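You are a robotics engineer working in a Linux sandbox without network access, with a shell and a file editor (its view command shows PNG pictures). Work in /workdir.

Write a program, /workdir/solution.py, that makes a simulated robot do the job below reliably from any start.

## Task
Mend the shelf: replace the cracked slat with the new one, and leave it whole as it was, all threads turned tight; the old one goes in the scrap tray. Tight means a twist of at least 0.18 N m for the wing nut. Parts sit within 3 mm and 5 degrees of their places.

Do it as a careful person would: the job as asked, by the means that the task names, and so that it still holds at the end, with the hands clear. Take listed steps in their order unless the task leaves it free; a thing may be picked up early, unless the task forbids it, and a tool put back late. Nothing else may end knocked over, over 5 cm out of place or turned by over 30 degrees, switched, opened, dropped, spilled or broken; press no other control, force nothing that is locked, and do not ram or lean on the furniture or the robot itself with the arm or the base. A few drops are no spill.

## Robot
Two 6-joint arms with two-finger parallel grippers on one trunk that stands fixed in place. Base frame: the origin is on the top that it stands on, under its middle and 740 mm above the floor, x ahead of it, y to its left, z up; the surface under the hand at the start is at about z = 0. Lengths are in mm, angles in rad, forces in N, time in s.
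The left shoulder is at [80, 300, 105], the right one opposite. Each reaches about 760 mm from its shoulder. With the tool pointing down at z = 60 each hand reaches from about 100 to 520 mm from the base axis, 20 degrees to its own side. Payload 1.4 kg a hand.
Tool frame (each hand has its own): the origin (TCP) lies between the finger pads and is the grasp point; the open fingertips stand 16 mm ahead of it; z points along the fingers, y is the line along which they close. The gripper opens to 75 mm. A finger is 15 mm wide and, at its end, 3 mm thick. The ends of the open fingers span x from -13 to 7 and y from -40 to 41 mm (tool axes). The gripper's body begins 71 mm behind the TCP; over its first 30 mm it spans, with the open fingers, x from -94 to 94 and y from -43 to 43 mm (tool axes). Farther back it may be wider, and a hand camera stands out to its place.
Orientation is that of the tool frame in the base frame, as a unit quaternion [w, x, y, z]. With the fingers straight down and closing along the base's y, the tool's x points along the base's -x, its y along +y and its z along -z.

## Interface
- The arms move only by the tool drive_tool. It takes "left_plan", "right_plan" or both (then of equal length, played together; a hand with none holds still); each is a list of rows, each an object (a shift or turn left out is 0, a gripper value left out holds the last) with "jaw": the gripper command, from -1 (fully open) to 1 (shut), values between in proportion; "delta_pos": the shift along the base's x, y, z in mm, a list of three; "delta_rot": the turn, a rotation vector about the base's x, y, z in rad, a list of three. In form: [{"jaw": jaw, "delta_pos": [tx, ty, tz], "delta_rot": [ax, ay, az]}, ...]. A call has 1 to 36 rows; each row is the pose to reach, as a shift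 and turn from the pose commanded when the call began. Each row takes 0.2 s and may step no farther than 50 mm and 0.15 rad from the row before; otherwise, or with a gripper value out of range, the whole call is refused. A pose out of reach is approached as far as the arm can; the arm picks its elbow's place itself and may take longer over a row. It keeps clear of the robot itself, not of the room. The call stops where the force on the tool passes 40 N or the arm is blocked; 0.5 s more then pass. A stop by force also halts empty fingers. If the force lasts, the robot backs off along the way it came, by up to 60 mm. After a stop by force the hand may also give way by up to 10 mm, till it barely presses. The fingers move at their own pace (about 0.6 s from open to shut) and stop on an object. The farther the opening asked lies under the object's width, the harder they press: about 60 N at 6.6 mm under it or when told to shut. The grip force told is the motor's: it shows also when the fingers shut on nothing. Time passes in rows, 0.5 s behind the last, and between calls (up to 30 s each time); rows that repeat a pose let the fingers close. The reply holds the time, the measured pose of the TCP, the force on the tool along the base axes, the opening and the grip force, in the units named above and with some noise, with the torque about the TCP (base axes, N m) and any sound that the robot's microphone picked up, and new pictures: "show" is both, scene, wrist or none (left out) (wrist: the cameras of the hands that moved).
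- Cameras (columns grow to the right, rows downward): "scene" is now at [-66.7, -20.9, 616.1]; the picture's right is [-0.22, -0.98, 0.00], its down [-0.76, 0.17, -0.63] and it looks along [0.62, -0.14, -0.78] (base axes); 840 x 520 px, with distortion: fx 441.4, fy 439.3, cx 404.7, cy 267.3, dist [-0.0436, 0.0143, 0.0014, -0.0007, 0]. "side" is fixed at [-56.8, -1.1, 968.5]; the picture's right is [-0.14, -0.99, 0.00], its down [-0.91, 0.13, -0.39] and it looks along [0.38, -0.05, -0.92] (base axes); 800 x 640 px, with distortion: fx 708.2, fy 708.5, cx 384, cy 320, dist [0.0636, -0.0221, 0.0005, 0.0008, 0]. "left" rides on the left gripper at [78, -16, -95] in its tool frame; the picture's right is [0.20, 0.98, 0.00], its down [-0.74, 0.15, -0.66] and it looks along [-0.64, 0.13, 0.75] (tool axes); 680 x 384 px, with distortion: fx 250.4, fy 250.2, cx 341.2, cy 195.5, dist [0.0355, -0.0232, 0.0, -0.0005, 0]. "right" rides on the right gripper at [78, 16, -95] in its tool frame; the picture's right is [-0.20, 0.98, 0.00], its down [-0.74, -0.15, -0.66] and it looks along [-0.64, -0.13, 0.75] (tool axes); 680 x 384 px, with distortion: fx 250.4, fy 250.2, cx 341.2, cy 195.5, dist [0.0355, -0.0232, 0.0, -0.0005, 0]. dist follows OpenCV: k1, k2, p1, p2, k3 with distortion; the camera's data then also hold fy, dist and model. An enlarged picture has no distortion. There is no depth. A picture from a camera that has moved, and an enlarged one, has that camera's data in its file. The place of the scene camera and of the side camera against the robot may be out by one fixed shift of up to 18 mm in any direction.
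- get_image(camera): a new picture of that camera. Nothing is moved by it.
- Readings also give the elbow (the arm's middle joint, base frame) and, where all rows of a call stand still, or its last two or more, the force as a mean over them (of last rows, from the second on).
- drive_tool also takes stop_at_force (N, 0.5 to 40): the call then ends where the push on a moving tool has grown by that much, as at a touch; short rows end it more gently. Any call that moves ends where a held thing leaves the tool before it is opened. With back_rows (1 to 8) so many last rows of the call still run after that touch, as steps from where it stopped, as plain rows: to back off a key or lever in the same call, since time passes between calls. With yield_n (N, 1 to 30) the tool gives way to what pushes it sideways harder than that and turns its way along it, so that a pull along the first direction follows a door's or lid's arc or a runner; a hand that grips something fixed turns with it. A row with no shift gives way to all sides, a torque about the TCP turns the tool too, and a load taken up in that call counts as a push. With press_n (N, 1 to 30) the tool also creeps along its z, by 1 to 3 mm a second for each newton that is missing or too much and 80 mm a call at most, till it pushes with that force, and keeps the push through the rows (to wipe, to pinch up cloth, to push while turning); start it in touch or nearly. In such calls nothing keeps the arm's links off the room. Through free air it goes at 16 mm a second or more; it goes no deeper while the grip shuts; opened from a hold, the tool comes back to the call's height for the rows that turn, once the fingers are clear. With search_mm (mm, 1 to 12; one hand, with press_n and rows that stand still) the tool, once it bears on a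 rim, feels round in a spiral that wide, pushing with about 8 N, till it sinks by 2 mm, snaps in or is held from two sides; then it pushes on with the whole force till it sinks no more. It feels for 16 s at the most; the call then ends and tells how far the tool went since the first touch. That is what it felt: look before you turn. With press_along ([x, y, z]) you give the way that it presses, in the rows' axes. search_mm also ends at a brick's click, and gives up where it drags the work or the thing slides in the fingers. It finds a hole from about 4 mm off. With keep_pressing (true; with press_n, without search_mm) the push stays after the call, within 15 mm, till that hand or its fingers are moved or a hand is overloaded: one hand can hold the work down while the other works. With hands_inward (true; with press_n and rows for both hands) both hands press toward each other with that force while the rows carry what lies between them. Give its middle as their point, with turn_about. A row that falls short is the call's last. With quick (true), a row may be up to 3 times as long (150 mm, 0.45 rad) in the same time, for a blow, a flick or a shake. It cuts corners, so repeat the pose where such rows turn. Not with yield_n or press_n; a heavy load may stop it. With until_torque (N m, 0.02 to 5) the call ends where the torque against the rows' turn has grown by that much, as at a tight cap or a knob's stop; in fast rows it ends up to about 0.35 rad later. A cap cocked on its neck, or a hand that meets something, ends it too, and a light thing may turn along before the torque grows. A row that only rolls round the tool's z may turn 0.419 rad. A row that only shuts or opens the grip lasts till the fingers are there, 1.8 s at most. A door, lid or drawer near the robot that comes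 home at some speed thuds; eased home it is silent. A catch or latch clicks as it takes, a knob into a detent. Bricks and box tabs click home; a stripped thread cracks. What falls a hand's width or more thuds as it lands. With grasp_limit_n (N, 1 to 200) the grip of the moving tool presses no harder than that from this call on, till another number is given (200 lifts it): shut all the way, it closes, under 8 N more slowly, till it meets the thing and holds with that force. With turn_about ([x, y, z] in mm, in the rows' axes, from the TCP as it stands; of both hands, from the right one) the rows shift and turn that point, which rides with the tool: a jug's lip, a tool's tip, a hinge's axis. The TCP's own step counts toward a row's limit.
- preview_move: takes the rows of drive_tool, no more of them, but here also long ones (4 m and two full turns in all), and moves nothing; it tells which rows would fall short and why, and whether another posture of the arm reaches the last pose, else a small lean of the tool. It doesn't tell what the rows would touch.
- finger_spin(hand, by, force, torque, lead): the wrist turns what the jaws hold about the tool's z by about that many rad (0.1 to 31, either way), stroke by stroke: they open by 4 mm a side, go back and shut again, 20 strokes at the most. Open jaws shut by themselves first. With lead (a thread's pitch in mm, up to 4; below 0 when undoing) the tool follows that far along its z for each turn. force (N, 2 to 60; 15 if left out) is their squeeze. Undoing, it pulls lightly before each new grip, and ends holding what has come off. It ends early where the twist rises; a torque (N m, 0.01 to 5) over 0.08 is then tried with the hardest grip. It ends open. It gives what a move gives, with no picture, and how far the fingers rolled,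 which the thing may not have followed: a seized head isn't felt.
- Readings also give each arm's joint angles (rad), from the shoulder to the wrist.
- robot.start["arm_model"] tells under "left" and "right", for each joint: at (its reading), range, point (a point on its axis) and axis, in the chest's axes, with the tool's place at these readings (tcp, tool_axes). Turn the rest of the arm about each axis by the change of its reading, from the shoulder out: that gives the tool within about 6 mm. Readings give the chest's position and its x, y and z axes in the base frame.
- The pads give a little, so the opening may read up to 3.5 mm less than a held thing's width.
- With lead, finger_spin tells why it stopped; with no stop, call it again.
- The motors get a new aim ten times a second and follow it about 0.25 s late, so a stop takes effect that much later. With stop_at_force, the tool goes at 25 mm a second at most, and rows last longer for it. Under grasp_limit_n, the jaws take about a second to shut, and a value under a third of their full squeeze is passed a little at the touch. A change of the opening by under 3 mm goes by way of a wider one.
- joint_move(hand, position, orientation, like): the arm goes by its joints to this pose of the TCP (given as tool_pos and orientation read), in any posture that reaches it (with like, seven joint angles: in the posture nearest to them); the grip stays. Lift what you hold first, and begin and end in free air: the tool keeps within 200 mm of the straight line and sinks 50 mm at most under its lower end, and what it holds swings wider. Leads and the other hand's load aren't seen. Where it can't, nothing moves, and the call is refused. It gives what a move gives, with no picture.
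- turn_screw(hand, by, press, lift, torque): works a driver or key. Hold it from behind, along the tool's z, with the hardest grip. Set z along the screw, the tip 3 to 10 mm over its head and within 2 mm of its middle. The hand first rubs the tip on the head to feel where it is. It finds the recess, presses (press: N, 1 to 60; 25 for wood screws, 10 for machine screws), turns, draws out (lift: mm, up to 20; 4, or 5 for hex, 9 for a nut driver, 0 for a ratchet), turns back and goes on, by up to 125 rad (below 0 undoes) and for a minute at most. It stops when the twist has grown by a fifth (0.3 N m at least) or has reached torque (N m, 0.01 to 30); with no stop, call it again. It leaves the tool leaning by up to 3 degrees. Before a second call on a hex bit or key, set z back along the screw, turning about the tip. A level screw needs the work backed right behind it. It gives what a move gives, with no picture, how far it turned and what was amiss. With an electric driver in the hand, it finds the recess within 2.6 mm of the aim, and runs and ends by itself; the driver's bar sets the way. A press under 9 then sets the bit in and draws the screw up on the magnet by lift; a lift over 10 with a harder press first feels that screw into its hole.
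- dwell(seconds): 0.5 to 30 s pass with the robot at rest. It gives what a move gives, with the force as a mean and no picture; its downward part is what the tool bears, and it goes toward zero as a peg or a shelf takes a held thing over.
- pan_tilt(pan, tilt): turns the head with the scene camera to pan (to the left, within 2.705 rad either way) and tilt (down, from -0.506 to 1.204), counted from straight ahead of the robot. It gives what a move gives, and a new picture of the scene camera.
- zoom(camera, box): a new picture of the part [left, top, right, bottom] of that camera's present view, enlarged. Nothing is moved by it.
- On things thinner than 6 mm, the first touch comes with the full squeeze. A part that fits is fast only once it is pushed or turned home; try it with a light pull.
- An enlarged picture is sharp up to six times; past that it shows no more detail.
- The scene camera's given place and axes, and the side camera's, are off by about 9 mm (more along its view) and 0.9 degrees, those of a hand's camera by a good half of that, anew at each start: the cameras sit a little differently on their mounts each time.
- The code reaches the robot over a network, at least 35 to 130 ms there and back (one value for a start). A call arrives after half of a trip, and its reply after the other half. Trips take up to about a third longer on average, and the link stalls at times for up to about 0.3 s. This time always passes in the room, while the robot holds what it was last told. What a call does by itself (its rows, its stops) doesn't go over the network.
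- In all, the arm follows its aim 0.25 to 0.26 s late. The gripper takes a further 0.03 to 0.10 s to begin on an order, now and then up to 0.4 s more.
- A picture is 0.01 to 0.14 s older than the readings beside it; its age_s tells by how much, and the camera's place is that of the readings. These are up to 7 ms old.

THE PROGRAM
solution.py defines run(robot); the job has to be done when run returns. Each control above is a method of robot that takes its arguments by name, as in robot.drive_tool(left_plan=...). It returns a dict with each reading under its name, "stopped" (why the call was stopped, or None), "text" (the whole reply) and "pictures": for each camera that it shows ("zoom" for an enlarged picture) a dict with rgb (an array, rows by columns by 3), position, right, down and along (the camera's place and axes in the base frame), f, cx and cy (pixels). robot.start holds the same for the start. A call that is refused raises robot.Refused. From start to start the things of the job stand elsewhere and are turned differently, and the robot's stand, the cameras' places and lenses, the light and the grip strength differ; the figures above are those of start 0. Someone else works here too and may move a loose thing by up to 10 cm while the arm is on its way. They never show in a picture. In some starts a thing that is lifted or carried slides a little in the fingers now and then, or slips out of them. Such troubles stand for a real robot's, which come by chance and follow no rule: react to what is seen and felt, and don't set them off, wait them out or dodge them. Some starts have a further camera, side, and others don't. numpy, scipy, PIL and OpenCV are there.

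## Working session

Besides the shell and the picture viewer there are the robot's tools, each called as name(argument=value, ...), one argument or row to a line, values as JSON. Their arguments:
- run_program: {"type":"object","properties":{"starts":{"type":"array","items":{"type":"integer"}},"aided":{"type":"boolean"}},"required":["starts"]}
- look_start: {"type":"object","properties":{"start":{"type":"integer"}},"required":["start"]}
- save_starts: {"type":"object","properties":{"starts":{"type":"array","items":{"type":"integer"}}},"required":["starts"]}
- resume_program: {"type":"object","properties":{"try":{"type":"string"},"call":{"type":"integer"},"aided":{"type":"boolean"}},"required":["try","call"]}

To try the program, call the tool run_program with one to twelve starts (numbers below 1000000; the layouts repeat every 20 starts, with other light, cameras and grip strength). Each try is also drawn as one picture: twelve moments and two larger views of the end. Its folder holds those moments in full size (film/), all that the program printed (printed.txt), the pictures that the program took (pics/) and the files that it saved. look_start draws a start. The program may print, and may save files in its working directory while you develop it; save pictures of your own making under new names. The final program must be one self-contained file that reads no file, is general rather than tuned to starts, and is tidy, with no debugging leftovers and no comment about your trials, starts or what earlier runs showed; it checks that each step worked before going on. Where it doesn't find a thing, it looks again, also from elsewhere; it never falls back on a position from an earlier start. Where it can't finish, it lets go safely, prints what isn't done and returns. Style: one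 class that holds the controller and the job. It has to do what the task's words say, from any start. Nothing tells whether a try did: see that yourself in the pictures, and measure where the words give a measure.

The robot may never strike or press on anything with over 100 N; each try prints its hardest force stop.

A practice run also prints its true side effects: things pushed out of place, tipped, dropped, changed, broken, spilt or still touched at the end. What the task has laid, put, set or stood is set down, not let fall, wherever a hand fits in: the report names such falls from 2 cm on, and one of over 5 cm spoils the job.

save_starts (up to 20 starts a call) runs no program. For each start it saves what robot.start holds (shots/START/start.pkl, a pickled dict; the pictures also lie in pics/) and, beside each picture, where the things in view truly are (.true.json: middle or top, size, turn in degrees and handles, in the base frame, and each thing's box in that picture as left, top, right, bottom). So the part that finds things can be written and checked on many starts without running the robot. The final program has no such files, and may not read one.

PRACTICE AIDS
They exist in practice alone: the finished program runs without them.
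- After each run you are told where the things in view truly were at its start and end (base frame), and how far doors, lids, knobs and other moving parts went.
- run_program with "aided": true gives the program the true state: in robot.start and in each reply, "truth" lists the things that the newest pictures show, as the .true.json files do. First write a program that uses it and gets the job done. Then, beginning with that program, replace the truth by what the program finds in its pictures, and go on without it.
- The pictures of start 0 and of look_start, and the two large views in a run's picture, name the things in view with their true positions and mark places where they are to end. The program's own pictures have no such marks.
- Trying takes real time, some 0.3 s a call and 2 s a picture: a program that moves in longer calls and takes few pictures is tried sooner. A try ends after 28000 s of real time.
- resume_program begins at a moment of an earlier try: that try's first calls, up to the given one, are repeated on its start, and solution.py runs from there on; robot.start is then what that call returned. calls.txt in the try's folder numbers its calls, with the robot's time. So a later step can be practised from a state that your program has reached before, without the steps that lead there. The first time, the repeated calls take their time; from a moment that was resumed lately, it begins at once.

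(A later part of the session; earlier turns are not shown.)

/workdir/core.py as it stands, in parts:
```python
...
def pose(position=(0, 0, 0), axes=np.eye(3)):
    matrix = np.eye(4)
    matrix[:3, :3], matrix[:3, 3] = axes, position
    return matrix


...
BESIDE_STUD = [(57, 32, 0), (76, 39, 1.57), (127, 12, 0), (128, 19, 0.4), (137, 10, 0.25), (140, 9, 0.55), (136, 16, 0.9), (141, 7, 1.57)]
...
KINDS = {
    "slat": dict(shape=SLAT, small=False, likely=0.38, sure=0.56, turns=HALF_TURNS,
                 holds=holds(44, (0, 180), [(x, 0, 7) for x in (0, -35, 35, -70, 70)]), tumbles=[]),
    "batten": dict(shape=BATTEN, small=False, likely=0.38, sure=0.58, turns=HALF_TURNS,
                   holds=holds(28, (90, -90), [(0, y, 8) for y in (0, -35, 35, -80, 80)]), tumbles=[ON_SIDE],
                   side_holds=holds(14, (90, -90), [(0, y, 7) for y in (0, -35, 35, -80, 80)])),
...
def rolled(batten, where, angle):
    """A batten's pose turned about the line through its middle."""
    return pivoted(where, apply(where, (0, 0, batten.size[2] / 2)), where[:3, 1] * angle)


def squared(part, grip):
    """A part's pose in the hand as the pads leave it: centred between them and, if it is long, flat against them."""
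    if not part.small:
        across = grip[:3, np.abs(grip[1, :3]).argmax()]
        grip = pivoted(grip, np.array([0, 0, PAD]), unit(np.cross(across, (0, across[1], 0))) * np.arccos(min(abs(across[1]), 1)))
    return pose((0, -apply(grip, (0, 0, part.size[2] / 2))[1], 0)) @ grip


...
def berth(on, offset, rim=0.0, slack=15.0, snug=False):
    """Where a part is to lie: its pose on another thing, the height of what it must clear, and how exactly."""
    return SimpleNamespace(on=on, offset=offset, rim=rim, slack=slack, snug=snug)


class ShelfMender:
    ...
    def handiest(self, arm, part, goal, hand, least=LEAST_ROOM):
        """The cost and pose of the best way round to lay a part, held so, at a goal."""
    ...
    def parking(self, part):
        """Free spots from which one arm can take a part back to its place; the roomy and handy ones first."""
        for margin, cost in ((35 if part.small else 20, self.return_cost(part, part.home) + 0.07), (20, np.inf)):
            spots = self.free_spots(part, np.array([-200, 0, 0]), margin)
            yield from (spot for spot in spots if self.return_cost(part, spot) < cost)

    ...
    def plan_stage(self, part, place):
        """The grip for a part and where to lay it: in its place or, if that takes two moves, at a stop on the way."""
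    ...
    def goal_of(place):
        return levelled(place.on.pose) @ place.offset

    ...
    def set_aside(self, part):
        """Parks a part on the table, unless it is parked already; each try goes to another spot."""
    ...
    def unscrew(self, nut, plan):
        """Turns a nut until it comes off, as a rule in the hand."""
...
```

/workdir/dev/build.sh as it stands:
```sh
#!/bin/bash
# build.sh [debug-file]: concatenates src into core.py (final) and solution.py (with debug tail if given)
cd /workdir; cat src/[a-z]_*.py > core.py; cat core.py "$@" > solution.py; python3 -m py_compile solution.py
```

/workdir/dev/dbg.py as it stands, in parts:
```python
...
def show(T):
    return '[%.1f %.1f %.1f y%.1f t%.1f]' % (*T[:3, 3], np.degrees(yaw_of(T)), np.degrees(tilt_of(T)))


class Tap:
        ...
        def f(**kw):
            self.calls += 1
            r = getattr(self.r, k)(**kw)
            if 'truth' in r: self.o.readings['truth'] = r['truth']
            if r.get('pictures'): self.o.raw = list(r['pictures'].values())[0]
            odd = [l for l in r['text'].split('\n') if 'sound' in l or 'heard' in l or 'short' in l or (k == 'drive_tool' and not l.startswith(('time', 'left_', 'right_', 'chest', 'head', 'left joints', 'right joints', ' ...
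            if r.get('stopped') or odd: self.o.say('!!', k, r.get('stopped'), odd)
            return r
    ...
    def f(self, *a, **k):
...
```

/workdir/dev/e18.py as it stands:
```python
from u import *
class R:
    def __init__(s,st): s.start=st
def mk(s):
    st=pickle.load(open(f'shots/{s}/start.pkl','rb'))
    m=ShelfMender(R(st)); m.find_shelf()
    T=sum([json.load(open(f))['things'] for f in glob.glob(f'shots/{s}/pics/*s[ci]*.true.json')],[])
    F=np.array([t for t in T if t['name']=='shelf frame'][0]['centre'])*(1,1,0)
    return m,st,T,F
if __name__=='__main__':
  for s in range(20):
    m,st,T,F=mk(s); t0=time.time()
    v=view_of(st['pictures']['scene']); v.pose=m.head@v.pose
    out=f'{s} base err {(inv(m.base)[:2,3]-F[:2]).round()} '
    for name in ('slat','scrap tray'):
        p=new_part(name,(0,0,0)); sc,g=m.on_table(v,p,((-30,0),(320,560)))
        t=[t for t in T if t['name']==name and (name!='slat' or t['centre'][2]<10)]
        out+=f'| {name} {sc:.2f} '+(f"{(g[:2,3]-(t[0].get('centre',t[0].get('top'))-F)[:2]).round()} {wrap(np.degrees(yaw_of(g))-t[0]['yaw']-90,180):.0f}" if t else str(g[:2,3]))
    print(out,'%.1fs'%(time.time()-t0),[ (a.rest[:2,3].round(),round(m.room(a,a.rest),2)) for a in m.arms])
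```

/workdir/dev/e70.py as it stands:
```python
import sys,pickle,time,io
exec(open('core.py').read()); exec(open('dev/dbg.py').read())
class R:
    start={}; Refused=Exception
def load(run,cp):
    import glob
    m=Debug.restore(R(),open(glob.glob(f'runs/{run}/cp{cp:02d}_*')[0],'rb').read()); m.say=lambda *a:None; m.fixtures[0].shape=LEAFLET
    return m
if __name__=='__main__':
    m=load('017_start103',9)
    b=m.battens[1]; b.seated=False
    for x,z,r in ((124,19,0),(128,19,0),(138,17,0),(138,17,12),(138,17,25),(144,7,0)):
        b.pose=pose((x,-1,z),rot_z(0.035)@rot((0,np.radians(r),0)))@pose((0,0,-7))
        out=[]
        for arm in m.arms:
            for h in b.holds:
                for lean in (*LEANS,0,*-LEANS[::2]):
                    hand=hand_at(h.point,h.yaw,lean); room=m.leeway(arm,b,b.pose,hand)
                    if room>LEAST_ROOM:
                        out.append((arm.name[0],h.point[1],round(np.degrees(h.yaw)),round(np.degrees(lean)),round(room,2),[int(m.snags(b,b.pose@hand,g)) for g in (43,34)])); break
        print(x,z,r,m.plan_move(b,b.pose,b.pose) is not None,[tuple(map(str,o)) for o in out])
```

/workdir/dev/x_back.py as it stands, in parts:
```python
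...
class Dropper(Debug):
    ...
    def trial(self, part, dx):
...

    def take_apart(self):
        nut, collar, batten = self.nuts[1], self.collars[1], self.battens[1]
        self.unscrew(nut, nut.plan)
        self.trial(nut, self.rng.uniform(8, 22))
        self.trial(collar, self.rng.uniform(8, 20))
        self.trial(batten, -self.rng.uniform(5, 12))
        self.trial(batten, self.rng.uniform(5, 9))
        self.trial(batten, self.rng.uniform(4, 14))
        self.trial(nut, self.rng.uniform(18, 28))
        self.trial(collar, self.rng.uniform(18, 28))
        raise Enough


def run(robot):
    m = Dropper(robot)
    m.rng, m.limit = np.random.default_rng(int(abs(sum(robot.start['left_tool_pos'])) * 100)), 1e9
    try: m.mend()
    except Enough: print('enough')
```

```bash
cd /workdir && cat dev/e71.py; ls runs/020_start0/*.pkl | grep cp; cat > dev/e81.py <<'EOF'
from e70 import *
import glob
from multiprocessing import Pool
def one(run):
    cp=sorted(int(f.split('cp')[1].split('_')[0]) for f in glob.glob(f'runs/{run}/cp*'))[1]
    m=load(run,cp); out=run+' '+str(inv(m.base)[:2,3].round())
    for p in m.nuts+m.collars: p.pose=pose((-900,0,0))
    for p in m.parts:
        if p.name in KINDS: p.__dict__.update(KINDS[p.name])
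    for k,side in ((1,1),(0,-1)):
      b=m.battens[k]; b.seated=False; out+='\n  '
      for x,z,r in BESIDE_STUD+[(120,19,1.57)]:
        if side<0 and r<1: continue
        b.pose=rolled(b,pose((side*x,0,z)),side*r); t=time.time()
        try:
            plan,st=m.plan_stage(b,berth(m.table,next(m.parking(b))))
            g=m.handiest(plan.arm,b,m.goal_of(st),inv(squared(b,inv(plan.hand))))[1]
            out+=' | %d,%.1f: %s y%d gap%d %s %.0fs'%(side*x,r,plan.arm.name[0],plan.hold.point[1],plan.gap,show(g),time.time()-t)
        except Setback as e: out+=' | %d,%.1f: NONE %.0fs'%(side*x,r,time.time()-t)
      b.pose=b.home
    print(out,flush=True)
Pool(2).map(one,[r[5:] for r in sorted(glob.glob('runs/020_*'))],1)
EOF
cd /workdir && OMP_NUM_THREADS=1 timeout 570 python3 dev/e81.py
```

```text
exec(open('dev/e70.py').read().split("if __name__")[0])
run=sys.argv[1]
m=load(run,4); rng=np.random.default_rng(1)
for part in (m.nuts[1],m.collars[1]):
    home=part.pose
    for x in (-150,-123,123,135,144):
        row=''
        for y in (-90,-40,0,40,90):
            for att in [np.eye(3)]+([part.tumbles[-1],part.tumbles[0]] if part.shape is NUT else []):
                ax=rot_z(rng.uniform(0,6.3))@att
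                part.pose=m.fallen(part,pose((x,y,50),ax)@pose((0,0,-0.4*part.size[2])))
                try: m.plan_stage(part,berth(m.table,pose((-200,-60,0)))); row+='+'
                except Setback: row+='.'
            row+=' '
        print(part.name,x,row,flush=True)
    part.pose=pose((-200,100,0))
runs/020_start0/cp01_call0.pkl
runs/020_start0/cp02_call26.pkl
runs/020_start0/cp03_call144.pkl
runs/020_start0/cp04_call280.pkl
runs/020_start0/cp05_call418.pkl
runs/020_start0/cp164_call114.pkl
runs/020_start0/cp301_call251.pkl
runs/020_start0/cp462_call412.pkl
020_start1 [322. -11.]
   | 57,0.0: r y0 gap43 [-190.0 0.0 0.0 y0.0 t0.0] 1s | 76,1.6: r y-35 gap29 [-170.5 -75.0 11.0 y0.0 t51.6] 3s | 127,0.0: NONE 4s | 128,0.4: NONE 3s | 137,0.2: r y0 gap43 [-165.0 0.0 0.0 y0.0 t0.0] 4s | 140,0.6: r y0 gap43 [-165.0 0.0 0.0 y0.0 t0.0] 4s | 136,0.9: r y0 gap29 [-170.5 -75.0 11.0 y0.0 t51.6] 3s | 141,1.6: r y0 gap29 [-170.5 -75.0 11.0 y0.0 t51.6] 3s | 120,1.6: r y-35 gap29 [-170.5 -75.0 11.0 y0.0 t51.6] 4s
   | -76,1.6: r y-35 gap29 [-95.5 -400.0 11.0 y180.0 t51.6] 4s | -141,1.6: r y0 gap29 [-95.5 -400.0 11.0 y180.0 t51.6] 5s | -120,1.6: r y-35 gap29 [-95.5 -400.0 11.0 y180.0 t51.6] 5s
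020_start0 [317. -96.]
   | 57,0.0: r y0 gap43 [-165.0 0.0 0.0 y0.0 t0.0] 1s | 76,1.6: r y-35 gap29 [-170.5 0.0 11.0 y0.0 t51.6] 3s | 127,0.0: NONE 4s | 128,0.4: NONE 3s | 137,0.2: r y0 gap43 [-165.0 0.0 0.0 y0.0 t0.0] 4s | 140,0.6: r y0 gap43 [-165.0 0.0 0.0 y0.0 t0.0] 4s | 136,0.9: r y0 gap29 [60.0 -344.5 11.0 y-90.0 t51.6] 3s | 141,1.6: r y0 gap29 [60.0 -344.5 11.0 y-90.0 t51.6] 3s | 120,1.6: r y-35 gap29 [60.0 -344.5 11.0 y-90.0 t51.6] 4s
   | -76,1.6: r y-35 gap29 [-40.0 -355.5 11.0 y-90.0 t51.6] 5s | -141,1.6: r y0 gap29 [-42.8 -345.2 11.0 y120.0 t51.6] 5s | -120,1.6: r y-35 gap29 [-117.8 -370.2 11.0 y120.0 t51.6] 6s
020_start11 [384.   7.]
   | 57,0.0: l y0 gap43 [-190.0 0.0 0.0 y0.0 t0.0] 1s | 76,1.6: r y-35 gap29 [-170.5 0.0 11.0 y0.0 t51.6] 3s | 127,0.0: NONE 3s | 128,0.4: NONE 2s | 137,0.2: l y35 gap43 [-165.0 100.0 0.0 y0.0 t0.0] 3s | 140,0.6: r y0 gap43 [-165.0 -150.0 0.0 y0.0 t0.0] 3s | 136,0.9: r y-80 gap29 [-170.5 0.0 11.0 y0.0 t51.6] 3s | 141,1.6: l y80 gap29 [-40.0 219.5 11.0 y90.0 t51.6] 3s | 120,1.6: l y0 gap29 [-170.5 0.0 11.0 y0.0 t51.6] 3s
   | -76,1.6: r y-35 gap29 [-234.5 0.0 11.0 y0.0 t51.6] 3s | -141,1.6: r y0 gap29 [-119.8 -327.8 11.0 y-150.0 t51.6] 4s | -120,1.6: r y-35 gap29 [-119.8 -327.8 11.0 y-150.0 t51.6] 4s
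020_start12 [377. -37.]
   | 57,0.0: r y0 gap43 [-190.0 0.0 0.0 y0.0 t0.0] 1s | 76,1.6: r y-35 gap29 [-170.5 0.0 11.0 y0.0 t51.6] 3s | 127,0.0: NONE 3s | 128,0.4: NONE 2s | 137,0.2: r y0 gap43 [60.0 -275.0 0.0 y-90.0 t0.0] 3s | 140,0.6: r y0 gap43 [60.0 -275.0 0.0 y-90.0 t0.0] 3s | 136,0.9: r y0 gap29 [60.0 -269.5 11.0 y-90.0 t51.6] 2s | 141,1.6: r y0 gap29 [60.0 -269.5 11.0 y-90.0 t51.6] 2s | 120,1.6: r y-35 gap29 [32.2 -304.8 11.0 y60.0 t51.6] 3s
   | -76,1.6: r y-35 gap29 [32.2 -304.8 11.0 y-120.0 t51.6] 4s | -141,1.6: r y0 gap29 [32.2 -304.8 11.0 y-120.0 t51.6] 4s | -120,1.6: r y-35 gap29 [32.2 -304.8 11.0 y-120.0 t51.6] 4s
020_start13 [389. -52.]
   | 57,0.0: r y0 gap43 [-190.0 0.0 0.0 y0.0 t0.0] 1s | 76,1.6: r y-35 gap29 [-170.5 0.0 11.0 y0.0 t51.6] 3s | 127,0.0: NONE 3s | 128,0.4: NONE 2s | 137,0.2: r y0 gap43 [-165.0 0.0 0.0 y0.0 t0.0] 3s | 140,0.6: r y0 gap43 [-165.0 0.0 0.0 y0.0 t0.0] 3s | 136,0.9: r y0 gap29 [-170.5 0.0 11.0 y0.0 t51.6] 3s | 141,1.6: r y0 gap29 [-170.5 0.0 11.0 y0.0 t51.6] 2s | 120,1.6: r y0 gap29 [-170.5 0.0 11.0 y0.0 t51.6] 3s
   | -76,1.6: r y-35 gap29 [-234.5 0.0 11.0 y0.0 t51.6] 4s | -141,1.6: r y0 gap29 [-234.5 0.0 11.0 y0.0 t51.6] 4s | -120,1.6: l y35 gap29 [-115.0 230.5 11.0 y90.0 t51.6] 4s
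020_start17 [392. -46.]
   | 57,0.0: r y0 gap43 [-190.0 0.0 0.0 y0.0 t0.0] 1s | 76,1.6: r y-35 gap29 [-170.5 0.0 11.0 y0.0 t51.6] 3s | 127,0.0: NONE 3s | 128,0.4: NONE 2s | 137,0.2: r y0 gap43 [-165.0 -75.0 0.0 y0.0 t0.0] 3s | 140,0.6: r y0 gap43 [-165.0 -75.0 0.0 y0.0 t0.0] 3s | 136,0.9: l y35 gap29 [-90.0 219.5 11.0 y90.0 t51.6] 2s | 141,1.6: l y80 gap29 [-40.0 219.5 11.0 y90.0 t51.6] 2s | 120,1.6: r y0 gap29 [-170.5 0.0 11.0 y0.0 t51.6] 3s
   | -76,1.6: r y-35 gap29 [-65.0 -230.5 11.0 y-90.0 t51.6] 3s | -141,1.6: r y0 gap29 [-115.0 -230.5 11.0 y-90.0 t51.6] 4s | -120,1.6: r y-35 gap29 [-90.0 -230.5 11.0 y-90.0 t51.6] 4s
020_start2 [ 376. -147.]
   | 57,0.0: r y0 gap43 [-190.0 0.0 0.0 y0.0 t0.0] 1s | 76,1.6: r y-35 gap29 [-170.5 50.0 11.0 y0.0 t51.6] 3s | 127,0.0: NONE 3s | 128,0.4: NONE 2s | 137,0.2: r y0 gap43 [-165.0 0.0 0.0 y0.0 t0.0] 3s | 140,0.6: r y0 gap43 [-165.0 0.0 0.0 y0.0 t0.0] 3s | 136,0.9: r y0 gap29 [-170.5 50.0 11.0 y0.0 t51.6] 2s | 141,1.6: r y0 gap29 [-170.5 25.0 11.0 y0.0 t51.6] 2s | 120,1.6: r y0 gap29 [-17.8 -320.2 11.0 y-60.0 t51.6] 3s
   | -76,1.6: r y-35 gap29 [-234.5 75.0 11.0 y0.0 t51.6] 4s | -141,1.6: r y0 gap29 [-42.8 -295.2 11.0 y120.0 t51.6] 4s | -120,1.6: r y-35 gap29 [-42.8 -295.2 11.0 y120.0 t51.6] 5s
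020_start3 [370. -56.]
   | 57,0.0: r y0 gap43 [-190.0 0.0 0.0 y0.0 t0.0] 1s | 76,1.6: r y-35 gap29 [-170.5 0.0 11.0 y0.0 t51.6] 3s | 127,0.0: NONE 3s | 128,0.4: NONE 3s | 137,0.2: r y0 gap43 [-165.0 0.0 0.0 y0.0 t0.0] 3s | 140,0.6: r y0 gap43 [-165.0 -100.0 0.0 y0.0 t0.0] 3s | 136,0.9: r y-35 gap29 [-170.5 0.0 11.0 y0.0 t51.6] 3s | 141,1.6: r y-35 gap29 [-170.5 0.0 11.0 y0.0 t51.6] 3s | 120,1.6: r y0 gap29 [-170.5 0.0 11.0 y0.0 t51.6] 3s
   | -76,1.6: r y-35 gap29 [-120.5 -375.0 11.0 y180.0 t51.6] 4s | -141,1.6: r y0 gap29 [-119.8 -327.8 11.0 y-150.0 t51.6] 4s | -120,1.6: r y-35 gap29 [-94.8 -327.8 11.0 y-150.0 t51.6] 4s
020_start4 [379. 151.]
   | 57,0.0: l y0 gap43 [-190.0 0.0 0.0 y0.0 t0.0] 1s | 76,1.6: l y-35 gap29 [-170.5 0.0 11.0 y0.0 t51.6] 3s | 127,0.0: NONE 3s | 128,0.4: NONE 2s | 137,0.2: l y0 gap43 [-165.0 0.0 0.0 y180.0 t0.0] 3s | 140,0.6: l y0 gap43 [-165.0 0.0 0.0 y0.0 t0.0] 3s | 136,0.9: l y0 gap29 [-170.5 -25.0 11.0 y0.0 t51.6] 3s | 141,1.6: l y0 gap29 [-170.5 -25.0 11.0 y0.0 t51.6] 2s | 120,1.6: l y35 gap29 [-170.5 -50.0 11.0 y0.0 t51.6] 3s
   | -76,1.6: r y-35 gap29 [-42.8 -279.8 11.0 y-120.0 t51.6] 5s | -141,1.6: r y0 gap29 [-42.8 -279.8 11.0 y-120.0 t51.6] 5s | -120,1.6: l y-35 gap29 [-170.5 325.0 11.0 y180.0 t51.6] 5s
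020_start5 [ 372. -132.]
   | 57,0.0: r y0 gap43 [-190.0 0.0 0.0 y0.0 t0.0] 1s | 76,1.6: r y-35 gap29 [-170.5 25.0 11.0 y0.0 t51.6] 3s | 127,0.0: NONE 4s | 128,0.4: NONE 2s | 137,0.2: r y0 gap43 [-165.0 0.0 0.0 y0.0 t0.0] 3s | 140,0.6: r y0 gap43 [-165.0 0.0 0.0 y0.0 t0.0] 3s | 136,0.9: r y0 gap29 [-170.5 25.0 11.0 y0.0 t51.6] 3s | 141,1.6: r y0 gap29 [-170.5 25.0 11.0 y0.0 t51.6] 3s | 120,1.6: r y-35 gap29 [-67.8 -295.2 11.0 y-60.0 t51.6] 4s
   | -76,1.6: r y-35 gap29 [-90.0 -230.5 11.0 y-90.0 t51.6] 6s | -141,1.6: r y0 gap29 [-142.8 -295.2 11.0 y120.0 t51.6] 6s | -120,1.6: r y-35 gap29 [-90.0 -219.5 11.0 y90.0 t51.6] 7s
020_start7 [394. -47.]
   | 57,0.0: r y0 gap43 [-190.0 0.0 0.0 y0.0 t0.0] 1s | 76,1.6: r y-35 gap29 [-170.5 0.0 11.0 y0.0 t51.6] 3s | 127,0.0: NONE 3s | 128,0.4: NONE 2s | 137,0.2: r y-35 gap43 [-165.0 0.0 0.0 y0.0 t0.0] 3s | 140,0.6: r y0 gap43 [-165.0 -75.0 0.0 y0.0 t0.0] 3s | 136,0.9: r y-35 gap29 [-170.5 0.0 11.0 y0.0 t51.6] 2s | 141,1.6: l y35 gap29 [-90.0 219.5 11.0 y90.0 t51.6] 2s | 120,1.6: r y0 gap29 [-170.5 0.0 11.0 y0.0 t51.6] 3s
   | -76,1.6: r y-35 gap29 [-234.5 -25.0 11.0 y0.0 t51.6] 3s | -141,1.6: r y0 gap29 [-234.5 25.0 11.0 y0.0 t51.6] 3s | -120,1.6: l y35 gap29 [-115.0 230.5 11.0 y90.0 t51.6] 4s
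020_start9 [360. -49.]
   | 57,0.0: r y0 gap43 [-190.0 0.0 0.0 y0.0 t0.0] 1s | 76,1.6: r y-35 gap29 [-170.5 0.0 11.0 y0.0 t51.6] 3s | 127,0.0: NONE 3s | 128,0.4: NONE 3s | 137,0.2: r y-35 gap43 [-165.0 0.0 0.0 y0.0 t0.0] 3s | 140,0.6: r y0 gap43 [60.0 -375.0 0.0 y180.0 t0.0] 3s | 136,0.9: r y0 gap29 [54.5 -375.0 11.0 y0.0 t51.6] 3s | 141,1.6: r y0 gap29 [54.5 -375.0 11.0 y0.0 t51.6] 2s | 120,1.6: r y0 gap29 [-170.5 0.0 11.0 y0.0 t51.6] 3s
   | -76,1.6: r y-35 gap29 [30.2 -372.2 11.0 y150.0 t51.6] 4s | -141,1.6: r y0 gap29 [-144.8 -377.8 11.0 y-150.0 t51.6] 4s | -120,1.6: r y-35 gap29 [-119.8 -377.8 11.0 y-150.0 t51.6] 4s
```

```bash
cd /workdir && python3 - <<'EOF'
s=open('dev/x_back.py').read()
i=s.index('    def take_apart'); j=s.index('def run(')
s=s[:i]+'''    def take_apart(self):
        k = int(self.rng.uniform() > 0.3); s = 2 * k - 1
        nut, collar, batten = self.nuts[k], self.collars[k], self.battens[k]
        self.unscrew(nut, nut.plan)
        self.set_aside(nut)
        self.set_aside(collar)
        self.trial(batten, -s * self.rng.uniform(7, 10))
        for _ in range(5):
            self.trial(batten, s * self.rng.uniform(4, 12))
        raise Enough


'''+s[j:]
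open('dev/x_bat.py','w').write(s.replace('2300','1800').replace('+ 330','+ 400'))
EOF
python3 dev/dry.py 0.25 22 26 2>&1 | tail -8; dev/build.sh dev/dbg.py dev/x_bat.py
```

```text
== 22 25s The shelf is mended.
== 26 19s The shelf is mended.
```

run_program(
  starts=[0,1,2,3,5,6,7,8,11,12,13,14],
  aided=true,
)

```text
start 0: the program ran to its end; ended at 1011 s after 330 calls; force stops 0; side effects: none; picture: runs/021_start0/film.png
truly, at the start (base frame, mm): slat middle [328.0, 2.0, 26.0], turned -90.0 degrees; slat middle [328.0, -64.0, 26.0], turned -90.0 degrees; slat middle [286.0, -353.0, 6.0], turned 105.0 degrees; slat middle [328.0, -196.0, 26.0], turned -90.0 degrees; holding batten middle [234.0, -97.0, 39.0], turned -90.0 degrees; spacer collar middle [234.0, -97.0, 50.0], turned -90.0 degrees; holding batten middle [422.0, -97.0, 39.0], turned -90.0 degrees; spacer collar middle [422.0, -97.0, 50.0], turned -90.0 degrees; wing nut middle [234.0, -97.0, 64.0], turned -90.0 degrees; wing nut middle [422.0, -97.0, 64.0], turned -90.0 degrees; cracked slat middle [328.0, -130.0, 26.0], turned -90.0 degrees; scrap top [333.0, 283.0, 4.0], turned -90.0 degrees; scrap tray middle [333.0, 283.0, 18.0], turned -90.0 degrees; shelf frame middle [328.0, -97.0, 32.0], turned -90.0 degrees; leaflet middle [585.0, -69.0, 133.0], turned -92.0 degrees
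truly, at the end (base frame, mm): 
Looking again: the fingers missed the batten.
Looking again: the fingers missed the batten.
Looking again: the fingers missed the batten.
Looking again: the batten is not where it was.
Looking again: the batten is not where it was.
Looking again: the fingers missed the batten.
Looking again: the batten is not where it was.
Looking again: the batten is not where it was.
Looking again: the batten is not where it was.
Looking again: the batten is not where it was.
enough

start 1: the program ran to its end; ended at 1509 s after 564 calls; force stops 0; side effects: none; picture: runs/021_start1/film.png
truly, at the start (base frame, mm): slat middle [328.0, 102.0, 26.0], turned -90.0 degrees; slat middle [328.0, 36.0, 26.0], turned -90.0 degrees; slat middle [349.0, -345.0, 6.0], turned 162.0 degrees; slat middle [328.0, -96.0, 26.0], turned -90.0 degrees; holding batten middle [234.0, 3.0, 39.0], turned -90.0 degrees; spacer collar middle [234.0, 3.0, 50.0], turned -90.0 degrees; holding batten middle [422.0, 3.0, 39.0], turned -90.0 degrees; spacer collar middle [422.0, 3.0, 50.0], turned -90.0 degrees; wing nut middle [234.0, 3.0, 64.0], turned -90.0 degrees; wing nut middle [422.0, 3.0, 64.0], turned -90.0 degrees; cracked slat middle [328.0, -30.0, 26.0], turned -90.0 degrees; scrap top [333.0, 383.0, 4.0], turned -90.0 degrees; scrap tray middle [333.0, 383.0, 18.0], turned -90.0 degrees; shelf frame middle [328.0, 3.0, 32.0], turned -90.0 degrees; leaflet middle [584.0, -6.0, 133.0], turned -90.0 degrees
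truly, at the end (base frame, mm): slat middle [329.0, 102.0, 26.0], turned -90.0 degrees; slat middle [329.0, 36.0, 26.0], turned -90.0 degrees; slat middle [349.0, -345.0, 6.0], turned 162.0 degrees; slat middle [329.0, -96.0, 26.0], turned -90.0 degrees; holding batten middle [235.0, 3.0, 39.0], turned -90.0 degrees; spacer collar middle [235.0, 3.0, 50.0], turned -90.0 degrees; holding batten middle [158.0, -44.0, 7.0], turned -90.0 degrees; spacer collar middle [264.0, -323.0, 4.0], turned -92.0 degrees; wing nut middle [235.0, 3.0, 64.0], turned -90.0 degrees; wing nut middle [267.0, -246.0, 11.0], turned -90.0 degrees; cracked slat middle [329.0, -30.0, 26.0], turned -90.0 degrees; scrap top [333.0, 383.0, 4.0], turned -90.0 degrees; scrap tray middle [333.0, 383.0, 18.0], turned -90.0 degrees; shelf frame middle [329.0, 3.0, 32.0], turned -90.0 degrees
Looking again: the fingers missed the batten.
Looking again: the fingers missed the batten.
Looking again: the batten does not lie as it was laid.
Looking again: the batten does not lie as it was laid.
Looking again: the batten is not where it was.
Looking again: the fingers missed the batten.
Looking again: the batten does not lie as it was laid.
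enough

start 2: the program ran to its end; ended at 1057 s after 346 calls; force stops 0; side effects: none; picture: runs/021_start2/film.png
truly, at the start (base frame, mm): slat middle [378.0, -48.0, 26.0], turned -90.0 degrees; slat middle [378.0, -114.0, 26.0], turned -90.0 degrees; slat middle [196.0, -429.0, 6.0], turned 102.0 degrees; slat middle [378.0, -246.0, 26.0], turned -90.0 degrees; holding batten middle [284.0, -147.0, 39.0], turned -90.0 degrees; spacer collar middle [284.0, -147.0, 50.0], turned -90.0 degrees; holding batten middle [472.0, -147.0, 39.0], turned -90.0 degrees; spacer collar middle [472.0, -147.0, 50.0], turned -90.0 degrees; wing nut middle [284.0, -147.0, 64.0], turned -90.0 degrees; wing nut middle [472.0, -147.0, 64.0], turned -90.0 degrees; cracked slat middle [378.0, -180.0, 26.0], turned -90.0 degrees; scrap top [383.0, 233.0, 4.0], turned -90.0 degrees; scrap tray middle [383.0, 233.0, 18.0], turned -90.0 degrees; shelf frame middle [378.0, -147.0, 32.0], turned -90.0 degrees; leaflet middle [629.0, -156.0, 133.0], turned -95.0 degrees
truly, at the end (base frame, mm): slat middle [378.0, -49.0, 26.0], turned -90.0 degrees; slat middle [378.0, -115.0, 26.0], turned -90.0 degrees; slat middle [196.0, -429.0, 6.0], turned 102.0 degrees; slat middle [378.0, -247.0, 26.0], turned -90.0 degrees; holding batten middle [284.0, -147.0, 39.0], turned -90.0 degrees; spacer collar middle [284.0, -147.0, 50.0], turned -90.0 degrees; holding batten middle [540.0, -148.0, 14.0], turned -90.0 degrees; spacer collar middle [364.0, -399.0, 4.0], turned -90.0 degrees; wing nut middle [284.0, -147.0, 64.0], turned -90.0 degrees; wing nut middle [216.0, 80.0, 11.0], turned 45.0 degrees; cracked slat middle [378.0, -181.0, 26.0], turned -90.0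 degrees; scrap top [383.0, 233.0, 4.0], turned -90.0 degrees; scrap tray middle [383.0, 233.0, 18.0], turned -90.0 degrees; shelf frame middle [378.0, -148.0, 32.0], turned -90.0 degrees; leaflet middle [647.0, -156.0, 133.0], turned -92.0 degrees
Looking again: the fingers missed the batten.
Looking again: the batten is not where it was.
Looking again: the batten is not where it was.
Looking again: the batten is not where it was.
Looking again: the fingers missed the batten.
Looking again: the batten slipped out of the fingers.
enough

start 3: the program ran to its end; ended at 1078 s after 399 calls; force stops 0; side effects: none; picture: runs/021_start3/film.png
truly, at the start (base frame, mm): slat middle [378.0, 52.0, 26.0], turned -90.0 degrees; slat middle [378.0, -14.0, 26.0], turned -90.0 degrees; slat middle [384.0, -401.0, 6.0], turned 37.0 degrees; slat middle [378.0, -146.0, 26.0], turned -90.0 degrees; holding batten middle [284.0, -47.0, 39.0], turned -90.0 degrees; spacer collar middle [284.0, -47.0, 50.0], turned -90.0 degrees; holding batten middle [472.0, -47.0, 39.0], turned -90.0 degrees; spacer collar middle [472.0, -47.0, 50.0], turned -90.0 degrees; wing nut middle [284.0, -47.0, 64.0], turned -90.0 degrees; wing nut middle [472.0, -47.0, 64.0], turned -90.0 degrees; cracked slat middle [378.0, -80.0, 26.0], turned -90.0 degrees; scrap top [383.0, 333.0, 4.0], turned -90.0 degrees; scrap tray middle [383.0, 333.0, 18.0], turned -90.0 degrees; shelf frame middle [378.0, -47.0, 32.0], turned -90.0 degrees; leaflet middle [624.0, -71.0, 133.0], turned -87.0 degrees
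truly, at the end (base frame, mm): slat middle [377.0, 52.0, 26.0], turned -90.0 degrees; slat middle [377.0, -14.0, 26.0], turned -90.0 degrees; slat middle [384.0, -401.0, 6.0], turned 37.0 degrees; slat middle [378.0, -146.0, 26.0], turned -90.0 degrees; holding batten middle [138.0, 4.0, 7.0], turned -90.0 degrees; spacer collar middle [237.0, 179.0, 4.0], turned -91.0 degrees; holding batten middle [471.0, -47.0, 39.0], turned -90.0 degrees; spacer collar middle [471.0, -47.0, 50.0], turned -90.0 degrees; wing nut middle [263.0, -297.0, 11.0], turned -90.0 degrees; wing nut middle [471.0, -47.0, 64.0], turned -90.0 degrees; cracked slat middle [377.0, -80.0, 26.0], turned -90.0 degrees; scrap top [383.0, 333.0, 4.0], turned -90.0 degrees; scrap tray middle [383.0, 333.0, 18.0], turned -90.0 degrees; shelf frame middle [377.0, -47.0, 32.0], turned -90.0 degrees
Looking again: the batten does not lie as it was laid.
Looking again: the batten is not where it was.
Looking again: the batten slipped out of the fingers.
enough

start 5: the program ran to its end; ended at 1344 s after 439 calls; force stops 0; side effects: none; picture: runs/021_start5/film.png
truly, at the start (base frame, mm): slat middle [378.0, -48.0, 26.0], turned -90.0 degrees; slat middle [378.0, -114.0, 26.0], turned -90.0 degrees; slat middle [469.0, -493.0, 6.0], turned 158.0 degrees; slat middle [378.0, -246.0, 26.0], turned -90.0 degrees; holding batten middle [284.0, -147.0, 39.0], turned -90.0 degrees; spacer collar middle [284.0, -147.0, 50.0], turned -90.0 degrees; holding batten middle [472.0, -147.0, 39.0], turned -90.0 degrees; spacer collar middle [472.0, -147.0, 50.0], turned -90.0 degrees; wing nut middle [284.0, -147.0, 64.0], turned -90.0 degrees; wing nut middle [472.0, -147.0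, 64.0], turned -90.0 degrees; cracked slat middle [378.0, -180.0, 26.0], turned -90.0 degrees; scrap top [383.0, 233.0, 4.0], turned -90.0 degrees; scrap tray middle [383.0, 233.0, 18.0], turned -90.0 degrees; shelf frame middle [378.0, -147.0, 32.0], turned -90.0 degrees; leaflet middle [628.0, -90.0, 133.0], turned -86.0 degrees
truly, at the end (base frame, mm): slat middle [377.0, -48.0, 26.0], turned -90.0 degrees; slat middle [377.0, -114.0, 26.0], turned -90.0 degrees; slat middle [469.0, -493.0, 6.0], turned 158.0 degrees; slat middle [377.0, -246.0, 26.0], turned -90.0 degrees; holding batten middle [283.0, -147.0, 39.0], turned -90.0 degrees; spacer collar middle [283.0, -147.0, 50.0], turned -90.0 degrees; holding batten middle [532.0, -139.0, 7.0], turned -88.0 degrees; spacer collar middle [115.0, -45.0, 4.0], turned -90.0 degrees; wing nut middle [283.0, -147.0, 65.0], turned -15.0 degrees; wing nut middle [116.0, -121.0, 11.0], turned 0.0 degrees; cracked slat middle [377.0, -180.0, 26.0], turned -90.0 degrees; scrap top [383.0, 233.0, 4.0], turned -90.0 degrees; scrap tray middle [383.0, 233.0, 18.0], turned -90.0 degrees; shelf frame middle [377.0, -147.0, 32.0], turned -90.0 degrees; leaflet middle [647.0, -85.0, 133.0], turned -88.0 degrees
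Looking again: the fingers missed the batten.
Looking again: the batten is not where it was.
Looking again: the fingers missed the batten.
Looking again: the fingers missed the batten.
Looking again: the batten needs another grip.
Looking again: the batten is not where it was.
Looking again: the fingers missed the batten.
Looking again: the fingers missed the batten.
Looking again: the fingers missed the batten.
Looking again: the batten needs another grip.
Looking again: the batten needs another grip.
Looking again: the fingers missed the batten.
enough

start 6: the program ran to its end; ended at 1419 s after 500 calls; force stops 0; side effects: none; picture: runs/021_start6/film.png
truly, at the start (base frame, mm): slat middle [278.0, 52.0, 26.0], turned -90.0 degrees; slat middle [278.0, -14.0, 26.0], turned -90.0 degrees; slat middle [251.0, -335.0, 6.0], turned -54.0 degrees; slat middle [278.0, -146.0, 26.0], turned -90.0 degrees; holding batten middle [184.0, -47.0, 39.0], turned -90.0 degrees; spacer collar middle [184.0, -47.0, 50.0], turned -90.0 degrees; holding batten middle [372.0, -47.0, 39.0], turned -90.0 degrees; spacer collar middle [372.0, -47.0, 50.0], turned -90.0 degrees; wing nut middle [184.0, -47.0, 64.0], turned -90.0 degrees; wing nut middle [372.0, -47.0, 64.0], turned -90.0 degrees; cracked slat middle [278.0, -80.0, 26.0], turned -90.0 degrees; scrap top [283.0, 333.0, 4.0], turned -90.0 degrees; scrap tray middle [283.0, 333.0, 18.0], turned -90.0 degrees; leaflet middle [520.0, -128.0, 133.0], turned -95.0 degrees; shelf frame middle [278.0, -47.0, 32.0], turned -90.0 degrees
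truly, at the end (base frame, mm): slat middle [277.0, 52.0, 26.0], turned -90.0 degrees; slat middle [277.0, -14.0, 26.0], turned -90.0 degrees; slat middle [251.0, -335.0, 6.0], turned -54.0 degrees; slat middle [277.0, -146.0, 26.0], turned -90.0 degrees; holding batten middle [65.0, 25.0, 7.0], turned -85.0 degrees; spacer collar middle [213.0, -445.0, 4.0], turned -90.0 degrees; holding batten middle [371.0, -47.0, 39.0], turned -90.0 degrees; spacer collar middle [371.0, -47.0, 50.0], turned -90.0 degrees; wing nut middle [288.0, -393.0, 11.0], turned -90.0 degrees; wing nut middle [371.0, -47.0, 64.0], turned -90.0 degrees; cracked slat middle [277.0, -80.0, 26.0], turned -90.0 degrees; shelf frame middle [277.0, -47.0, 32.0], turned -90.0 degrees; leaflet middle [532.0, -126.0, 133.0], turned -92.0 degrees; scrap tray middle [283.0, 333.0, 18.0], turned -90.0 degrees
Looking again: the batten is not where it was.
Looking again: the batten is not where it was.
Looking again: the batten does not lie as it was laid.
Looking again: the fingers missed the batten.
Looking again: the fingers missed the batten.
Looking again: the fingers missed the batten.
Looking again: the fingers missed the batten.
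Looking again: the batten needs another grip.
enough

start 7: the program ran to its end; ended at 1133 s after 438 calls; force stops 0; side effects: none; picture: runs/021_start7/film.png
truly, at the start (base frame, mm): slat middle [378.0, 52.0, 26.0], turned -90.0 degrees; slat middle [378.0, -14.0, 26.0], turned -90.0 degrees; slat middle [430.0, -363.0, 6.0], turned 1.0 degrees; slat middle [378.0, -146.0, 26.0], turned -90.0 degrees; holding batten middle [284.0, -47.0, 39.0], turned -90.0 degrees; spacer collar middle [284.0, -47.0, 50.0], turned -90.0 degrees; holding batten middle [472.0, -47.0, 39.0], turned -90.0 degrees; spacer collar middle [472.0, -47.0, 50.0], turned -90.0 degrees; wing nut middle [284.0, -47.0, 64.0], turned -90.0 degrees; wing nut middle [472.0, -47.0, 64.0], turned -90.0 degrees; cracked slat middle [378.0, -80.0, 26.0], turned -90.0 degrees; scrap top [383.0, 333.0, 4.0], turned -90.0 degrees; scrap tray middle [383.0, 333.0, 18.0], turned -90.0 degrees; shelf frame middle [378.0, -47.0, 32.0], turned -90.0 degrees; leaflet middle [631.0, -44.0, 133.0], turned -88.0 degrees
truly, at the end (base frame, mm): slat middle [378.0, 51.0, 26.0], turned -90.0 degrees; slat middle [379.0, -15.0, 26.0], turned -90.0 degrees; slat middle [430.0, -363.0, 6.0], turned 1.0 degrees; slat middle [379.0, -147.0, 26.0], turned -90.0 degrees; holding batten middle [140.0, -46.0, 7.0], turned -90.0 degrees; spacer collar middle [191.0, 151.0, 4.0], turned -90.0 degrees; holding batten middle [473.0, -47.0, 39.0], turned -90.0 degrees; spacer collar middle [473.0, -47.0, 50.0], turned -90.0 degrees; wing nut middle [264.0, -297.0, 11.0], turned -90.0 degrees; wing nut middle [473.0, -47.0, 64.0], turned -90.0 degrees; cracked slat middle [379.0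, -81.0, 26.0], turned -90.0 degrees; scrap top [383.0, 333.0, 4.0], turned -90.0 degrees; scrap tray middle [383.0, 333.0, 18.0], turned -90.0 degrees; shelf frame middle [379.0, -48.0, 32.0], turned -90.0 degrees
Looking again: the batten does not go down.
While freeing the hand: the batten does not go down.
Looking again: the fingers missed the batten.
enough

start 8: the program ran to its end; ended at 1269 s after 470 calls; force stops 0; side effects: none; picture: runs/021_start8/film.png
truly, at the start (base frame, mm): slat middle [378.0, 152.0, 26.0], turned -90.0 degrees; slat middle [378.0, 86.0, 26.0], turned -90.0 degrees; slat middle [183.0, -189.0, 6.0], turned -82.0 degrees; slat middle [378.0, -46.0, 26.0], turned -90.0 degrees; holding batten middle [284.0, 53.0, 39.0], turned -90.0 degrees; spacer collar middle [284.0, 53.0, 50.0], turned -90.0 degrees; holding batten middle [472.0, 53.0, 39.0], turned -90.0 degrees; spacer collar middle [472.0, 53.0, 50.0], turned -90.0 degrees; wing nut middle [284.0, 53.0, 64.0], turned -90.0 degrees; wing nut middle [472.0, 53.0, 64.0], turned -90.0 degrees; cracked slat middle [378.0, 20.0, 26.0], turned -90.0 degrees; scrap top [383.0, 433.0, 4.0], turned -90.0 degrees; scrap tray middle [383.0, 433.0, 18.0], turned -90.0 degrees; shelf frame middle [378.0, 53.0, 32.0], turned -90.0 degrees; leaflet middle [635.0, -50.0, 133.0], turned -88.0 degrees
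truly, at the end (base frame, mm): slat middle [377.0, 152.0, 26.0], turned -90.0 degrees; slat middle [377.0, 86.0, 26.0], turned -90.0 degrees; slat middle [183.0, -189.0, 6.0], turned -82.0 degrees; slat middle [377.0, -46.0, 26.0], turned -90.0 degrees; holding batten middle [139.0, 52.0, 7.0], turned -90.0 degrees; spacer collar middle [341.0, -198.0, 4.0], turned -90.0 degrees; holding batten middle [471.0, 53.0, 39.0], turned -90.0 degrees; spacer collar middle [471.0, 53.0, 50.0], turned -90.0 degrees; wing nut middle [262.0, 301.0, 11.0], turned -89.0 degrees; wing nut middle [471.0, 53.0, 64.0], turned -90.0 degrees; cracked slat middle [377.0, 20.0, 26.0], turned -90.0 degrees; shelf frame middle [377.0, 53.0, 32.0], turned -90.0 degrees; leaflet middle [635.0, -50.0, 133.0], turned -88.0 degrees
Looking again: the batten does not go down.
While freeing the hand: the batten does not go down.
While freeing the hand: the batten does not go down.
Looking again: the batten does not go down.
While freeing the hand: the batten does not go down.
Looking again: the fingers missed the batten.
enough

start 11: the program ran to its end; ended at 1426 s after 504 calls; force stops 0; side effects: none; picture: runs/021_start11/film.png
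truly, at the start (base frame, mm): slat middle [378.0, 102.0, 26.0], turned -90.0 degrees; slat middle [378.0, 36.0, 26.0], turned -90.0 degrees; slat middle [389.0, -287.0, 6.0], turned -111.0 degrees; slat middle [378.0, -96.0, 26.0], turned -90.0 degrees; holding batten middle [284.0, 3.0, 39.0], turned -90.0 degrees; spacer collar middle [284.0, 3.0, 50.0], turned -90.0 degrees; holding batten middle [472.0, 3.0, 39.0], turned -90.0 degrees; spacer collar middle [472.0, 3.0, 50.0], turned -90.0 degrees; wing nut middle [284.0, 3.0, 64.0], turned -90.0 degrees; wing nut middle [472.0, 3.0, 64.0], turned -90.0 degrees; cracked slat middle [378.0, -30.0, 26.0], turned -90.0 degrees; scrap top [383.0, 383.0, 4.0], turned -90.0 degrees; scrap tray middle [383.0, 383.0, 18.0], turned -90.0 degrees; shelf frame middle [378.0, 3.0, 32.0], turned -90.0 degrees; leaflet middle [628.0, -30.0, 133.0], turned -85.0 degrees
truly, at the end (base frame, mm): slat middle [378.0, 102.0, 26.0], turned -90.0 degrees; slat middle [378.0, 36.0, 26.0], turned -90.0 degrees; slat middle [389.0, -287.0, 6.0], turned -111.0 degrees; slat middle [379.0, -96.0, 26.0], turned -90.0 degrees; holding batten middle [284.0, 3.0, 39.0], turned -90.0 degrees; spacer collar middle [284.0, 3.0, 50.0], turned -90.0 degrees; holding batten middle [537.0, 3.0, 7.0], turned -89.0 degrees; spacer collar middle [241.0, -223.0, 4.0], turned -38.0 degrees; wing nut middle [284.0, 3.0, 64.0], turned -90.0 degrees; wing nut middle [266.0, 251.0, 11.0], turned -88.0 degrees; cracked slat middle [378.0, -30.0, 26.0], turned -90.0 degrees; shelf frame middle [378.0, 3.0, 32.0], turned -90.0 degrees; leaflet middle [654.0, -30.0, 133.0], turned -90.0 degrees; scrap tray middle [383.0, 383.0, 18.0], turned -90.0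 degrees
Looking again: the batten does not lie as it was laid.
Looking again: the batten sticks.
Looking again: the batten is not where it was.
Looking again: the fingers missed the batten.
Looking again: the batten needs another grip.
Looking again: the batten needs another grip.
Looking again: the batten is not where it was.
Looking again: the fingers missed the batten.
Looking again: the batten needs another grip.
Looking again: the batten needs another grip.
Looking again: the batten is not where it was.
Looking again: the batten is not where it was.
enough

start 12: the program ran to its end; ended at 1095 s after 412 calls; force stops 0; side effects: none; picture: runs/021_start12/film.png
truly, at the start (base frame, mm): slat middle [378.0, 52.0, 26.0], turned -90.0 degrees; slat middle [378.0, -14.0, 26.0], turned -90.0 degrees; slat middle [229.0, -392.0, 6.0], turned -172.0 degrees; slat middle [378.0, -146.0, 26.0], turned -90.0 degrees; holding batten middle [284.0, -47.0, 39.0], turned -90.0 degrees; spacer collar middle [284.0, -47.0, 50.0], turned -90.0 degrees; holding batten middle [472.0, -47.0, 39.0], turned -90.0 degrees; spacer collar middle [472.0, -47.0, 50.0], turned -90.0 degrees; wing nut middle [284.0, -47.0, 64.0], turned -90.0 degrees; wing nut middle [472.0, -47.0, 64.0], turned -90.0 degrees; cracked slat middle [378.0, -80.0, 26.0], turned -90.0 degrees; scrap top [383.0, 333.0, 4.0], turned -90.0 degrees; scrap tray middle [383.0, 333.0, 18.0], turned -90.0 degrees; shelf frame middle [378.0, -47.0, 32.0], turned -90.0 degrees; leaflet middle [634.0, -15.0, 133.0], turned -94.0 degrees
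truly, at the end (base frame, mm): slat middle [378.0, 52.0, 26.0], turned -90.0 degrees; slat middle [378.0, -14.0, 26.0], turned -90.0 degrees; slat middle [229.0, -392.0, 6.0], turned -172.0 degrees; slat middle [378.0, -146.0, 26.0], turned -90.0 degrees; holding batten middle [139.0, -46.0, 7.0], turned -90.0 degrees; spacer collar middle [238.0, 178.0, 4.0], turned -90.0 degrees; holding batten middle [472.0, -47.0, 39.0], turned -90.0 degrees; spacer collar middle [472.0, -47.0, 50.0], turned -90.0 degrees; wing nut middle [293.0, -297.0, 11.0], turned -90.0 degrees; wing nut middle [472.0, -47.0, 64.0], turned -90.0 degrees; cracked slat middle [378.0, -80.0, 26.0], turned -90.0 degrees; scrap top [383.0, 333.0, 4.0], turned -90.0 degrees; scrap tray middle [383.0, 333.0, 18.0], turned -90.0 degrees; shelf frame middle [378.0, -47.0, 32.0], turned -90.0 degrees
Looking again: the batten is not where it was.
Looking again: the fingers missed the batten.
enough

start 13: the program ran to its end; ended at 1712 s after 609 calls; force stops 0; side effects: sh scrap was pushed out of place; picture: runs/021_start13/film.png
truly, at the start (base frame, mm): slat middle [378.0, 52.0, 26.0], turned -90.0 degrees; slat middle [378.0, -14.0, 26.0], turned -90.0 degrees; slat middle [260.0, -314.0, 6.0], turned 104.0 degrees; slat middle [378.0, -146.0, 26.0], turned -90.0 degrees; holding batten middle [284.0, -47.0, 39.0], turned -90.0 degrees; spacer collar middle [284.0, -47.0, 50.0], turned -90.0 degrees; holding batten middle [472.0, -47.0, 39.0], turned -90.0 degrees; spacer collar middle [472.0, -47.0, 50.0], turned -90.0 degrees; wing nut middle [284.0, -47.0, 64.0], turned -90.0 degrees; wing nut middle [472.0, -47.0, 64.0], turned -90.0 degrees; cracked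 slat middle [378.0, -80.0, 26.0], turned -90.0 degrees; scrap top [383.0, 333.0, 4.0], turned -90.0 degrees; scrap tray middle [383.0, 333.0, 18.0], turned -90.0 degrees; shelf frame middle [378.0, -47.0, 32.0], turned -90.0 degrees; leaflet middle [629.0, -65.0, 133.0], turned -90.0 degrees
truly, at the end (base frame, mm): slat middle [379.0, 51.0, 26.0], turned -90.0 degrees; slat middle [379.0, -15.0, 26.0], turned -90.0 degrees; slat middle [260.0, -314.0, 6.0], turned 104.0 degrees; slat middle [379.0, -147.0, 26.0], turned -90.0 degrees; holding batten middle [285.0, -48.0, 39.0], turned -90.0 degrees; spacer collar middle [285.0, -48.0, 50.0], turned -90.0 degrees; holding batten middle [211.0, -69.0, 7.0], turned -88.0 degrees; spacer collar middle [241.0, -398.0, 4.0], turned -77.0 degrees; wing nut middle [285.0, -48.0, 64.0], turned -90.0 degrees; wing nut middle [416.0, -299.0, 11.0], turned -91.0 degrees; cracked slat middle [379.0, -81.0, 26.0], turned -90.0 degrees; scrap top [491.0, 345.0, 4.0], turned -85.0 degrees; scrap tray middle [491.0, 345.0, 18.0], turned -85.0 degrees; shelf frame middle [379.0, -48.0, 32.0], turned -90.0 degrees
Looking again: the fingers missed the wing nut.
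Looking again: the fingers missed the batten.
Looking again: the batten is not where it was.
Looking again: the batten does not lie as it was laid.
Looking again: the batten does not go down.
While freeing the hand: the batten does not go down.
Looking again: the batten is not where it was.
Looking again: the fingers missed the batten.
Looking again: the batten does not lie as it was laid.
Looking again: the batten is not where it was.
Looking again: the fingers missed the batten.
enough

start 14: the program ran to its end; ended at 1300 s after 485 calls; force stops 0; side effects: none; picture: runs/021_start14/film.png
truly, at the start (base frame, mm): slat middle [378.0, 52.0, 26.0], turned -90.0 degrees; slat middle [378.0, -14.0, 26.0], turned -90.0 degrees; slat middle [464.0, -393.0, 6.0], turned 47.0 degrees; slat middle [378.0, -146.0, 26.0], turned -90.0 degrees; holding batten middle [284.0, -47.0, 39.0], turned -90.0 degrees; spacer collar middle [284.0, -47.0, 50.0], turned -90.0 degrees; holding batten middle [472.0, -47.0, 39.0], turned -90.0 degrees; spacer collar middle [472.0, -47.0, 50.0], turned -90.0 degrees; wing nut middle [284.0, -47.0, 64.0], turned -90.0 degrees; wing nut middle [472.0, -47.0, 64.0], turned -90.0 degrees; cracked slat middle [378.0, -80.0, 26.0], turned -90.0 degrees; scrap top [383.0, 333.0, 4.0], turned -90.0 degrees; scrap tray middle [383.0, 333.0, 18.0], turned -90.0 degrees; shelf frame middle [378.0, -47.0, 32.0], turned -90.0 degrees; leaflet middle [622.0, -18.0, 133.0], turned -92.0 degrees
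truly, at the end (base frame, mm): slat middle [377.0, 52.0, 26.0], turned -90.0 degrees; slat middle [377.0, -14.0, 26.0], turned -90.0 degrees; slat middle [464.0, -393.0, 6.0], turned 47.0 degrees; slat middle [378.0, -146.0, 26.0], turned -90.0 degrees; holding batten middle [283.0, -47.0, 39.0], turned -90.0 degrees; spacer collar middle [283.0, -47.0, 50.0], turned -90.0 degrees; holding batten middle [532.0, -39.0, 14.0], turned -92.0 degrees; spacer collar middle [341.0, -297.0, 4.0], turned -89.0 degrees; wing nut middle [283.0, -47.0, 64.0], turned -90.0 degrees; wing nut middle [265.0, -297.0, 11.0], turned -90.0 degrees; cracked slat middle [378.0, -80.0, 26.0], turned -90.0 degrees; scrap top [383.0, 333.0, 4.0], turned -90.0 degrees; shelf frame middle [377.0, -47.0, 32.0], turned -90.0 degrees; leaflet middle [652.0, -19.0, 133.0], turned -91.0 degrees; scrap tray middle [383.0, 333.0, 18.0], turned -90.0 degrees
Looking again: the fingers missed the batten.
Looking again: the batten is not where it was.
Looking again: the batten is not where it was.
Looking again: the batten slipped out of the fingers.
Looking again: the fingers missed the batten.
Looking again: the batten is not where it was.
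Looking again: the batten sticks.
Looking again: the batten slipped out of the fingers.
Looking again: the batten needs another grip.
enough
```

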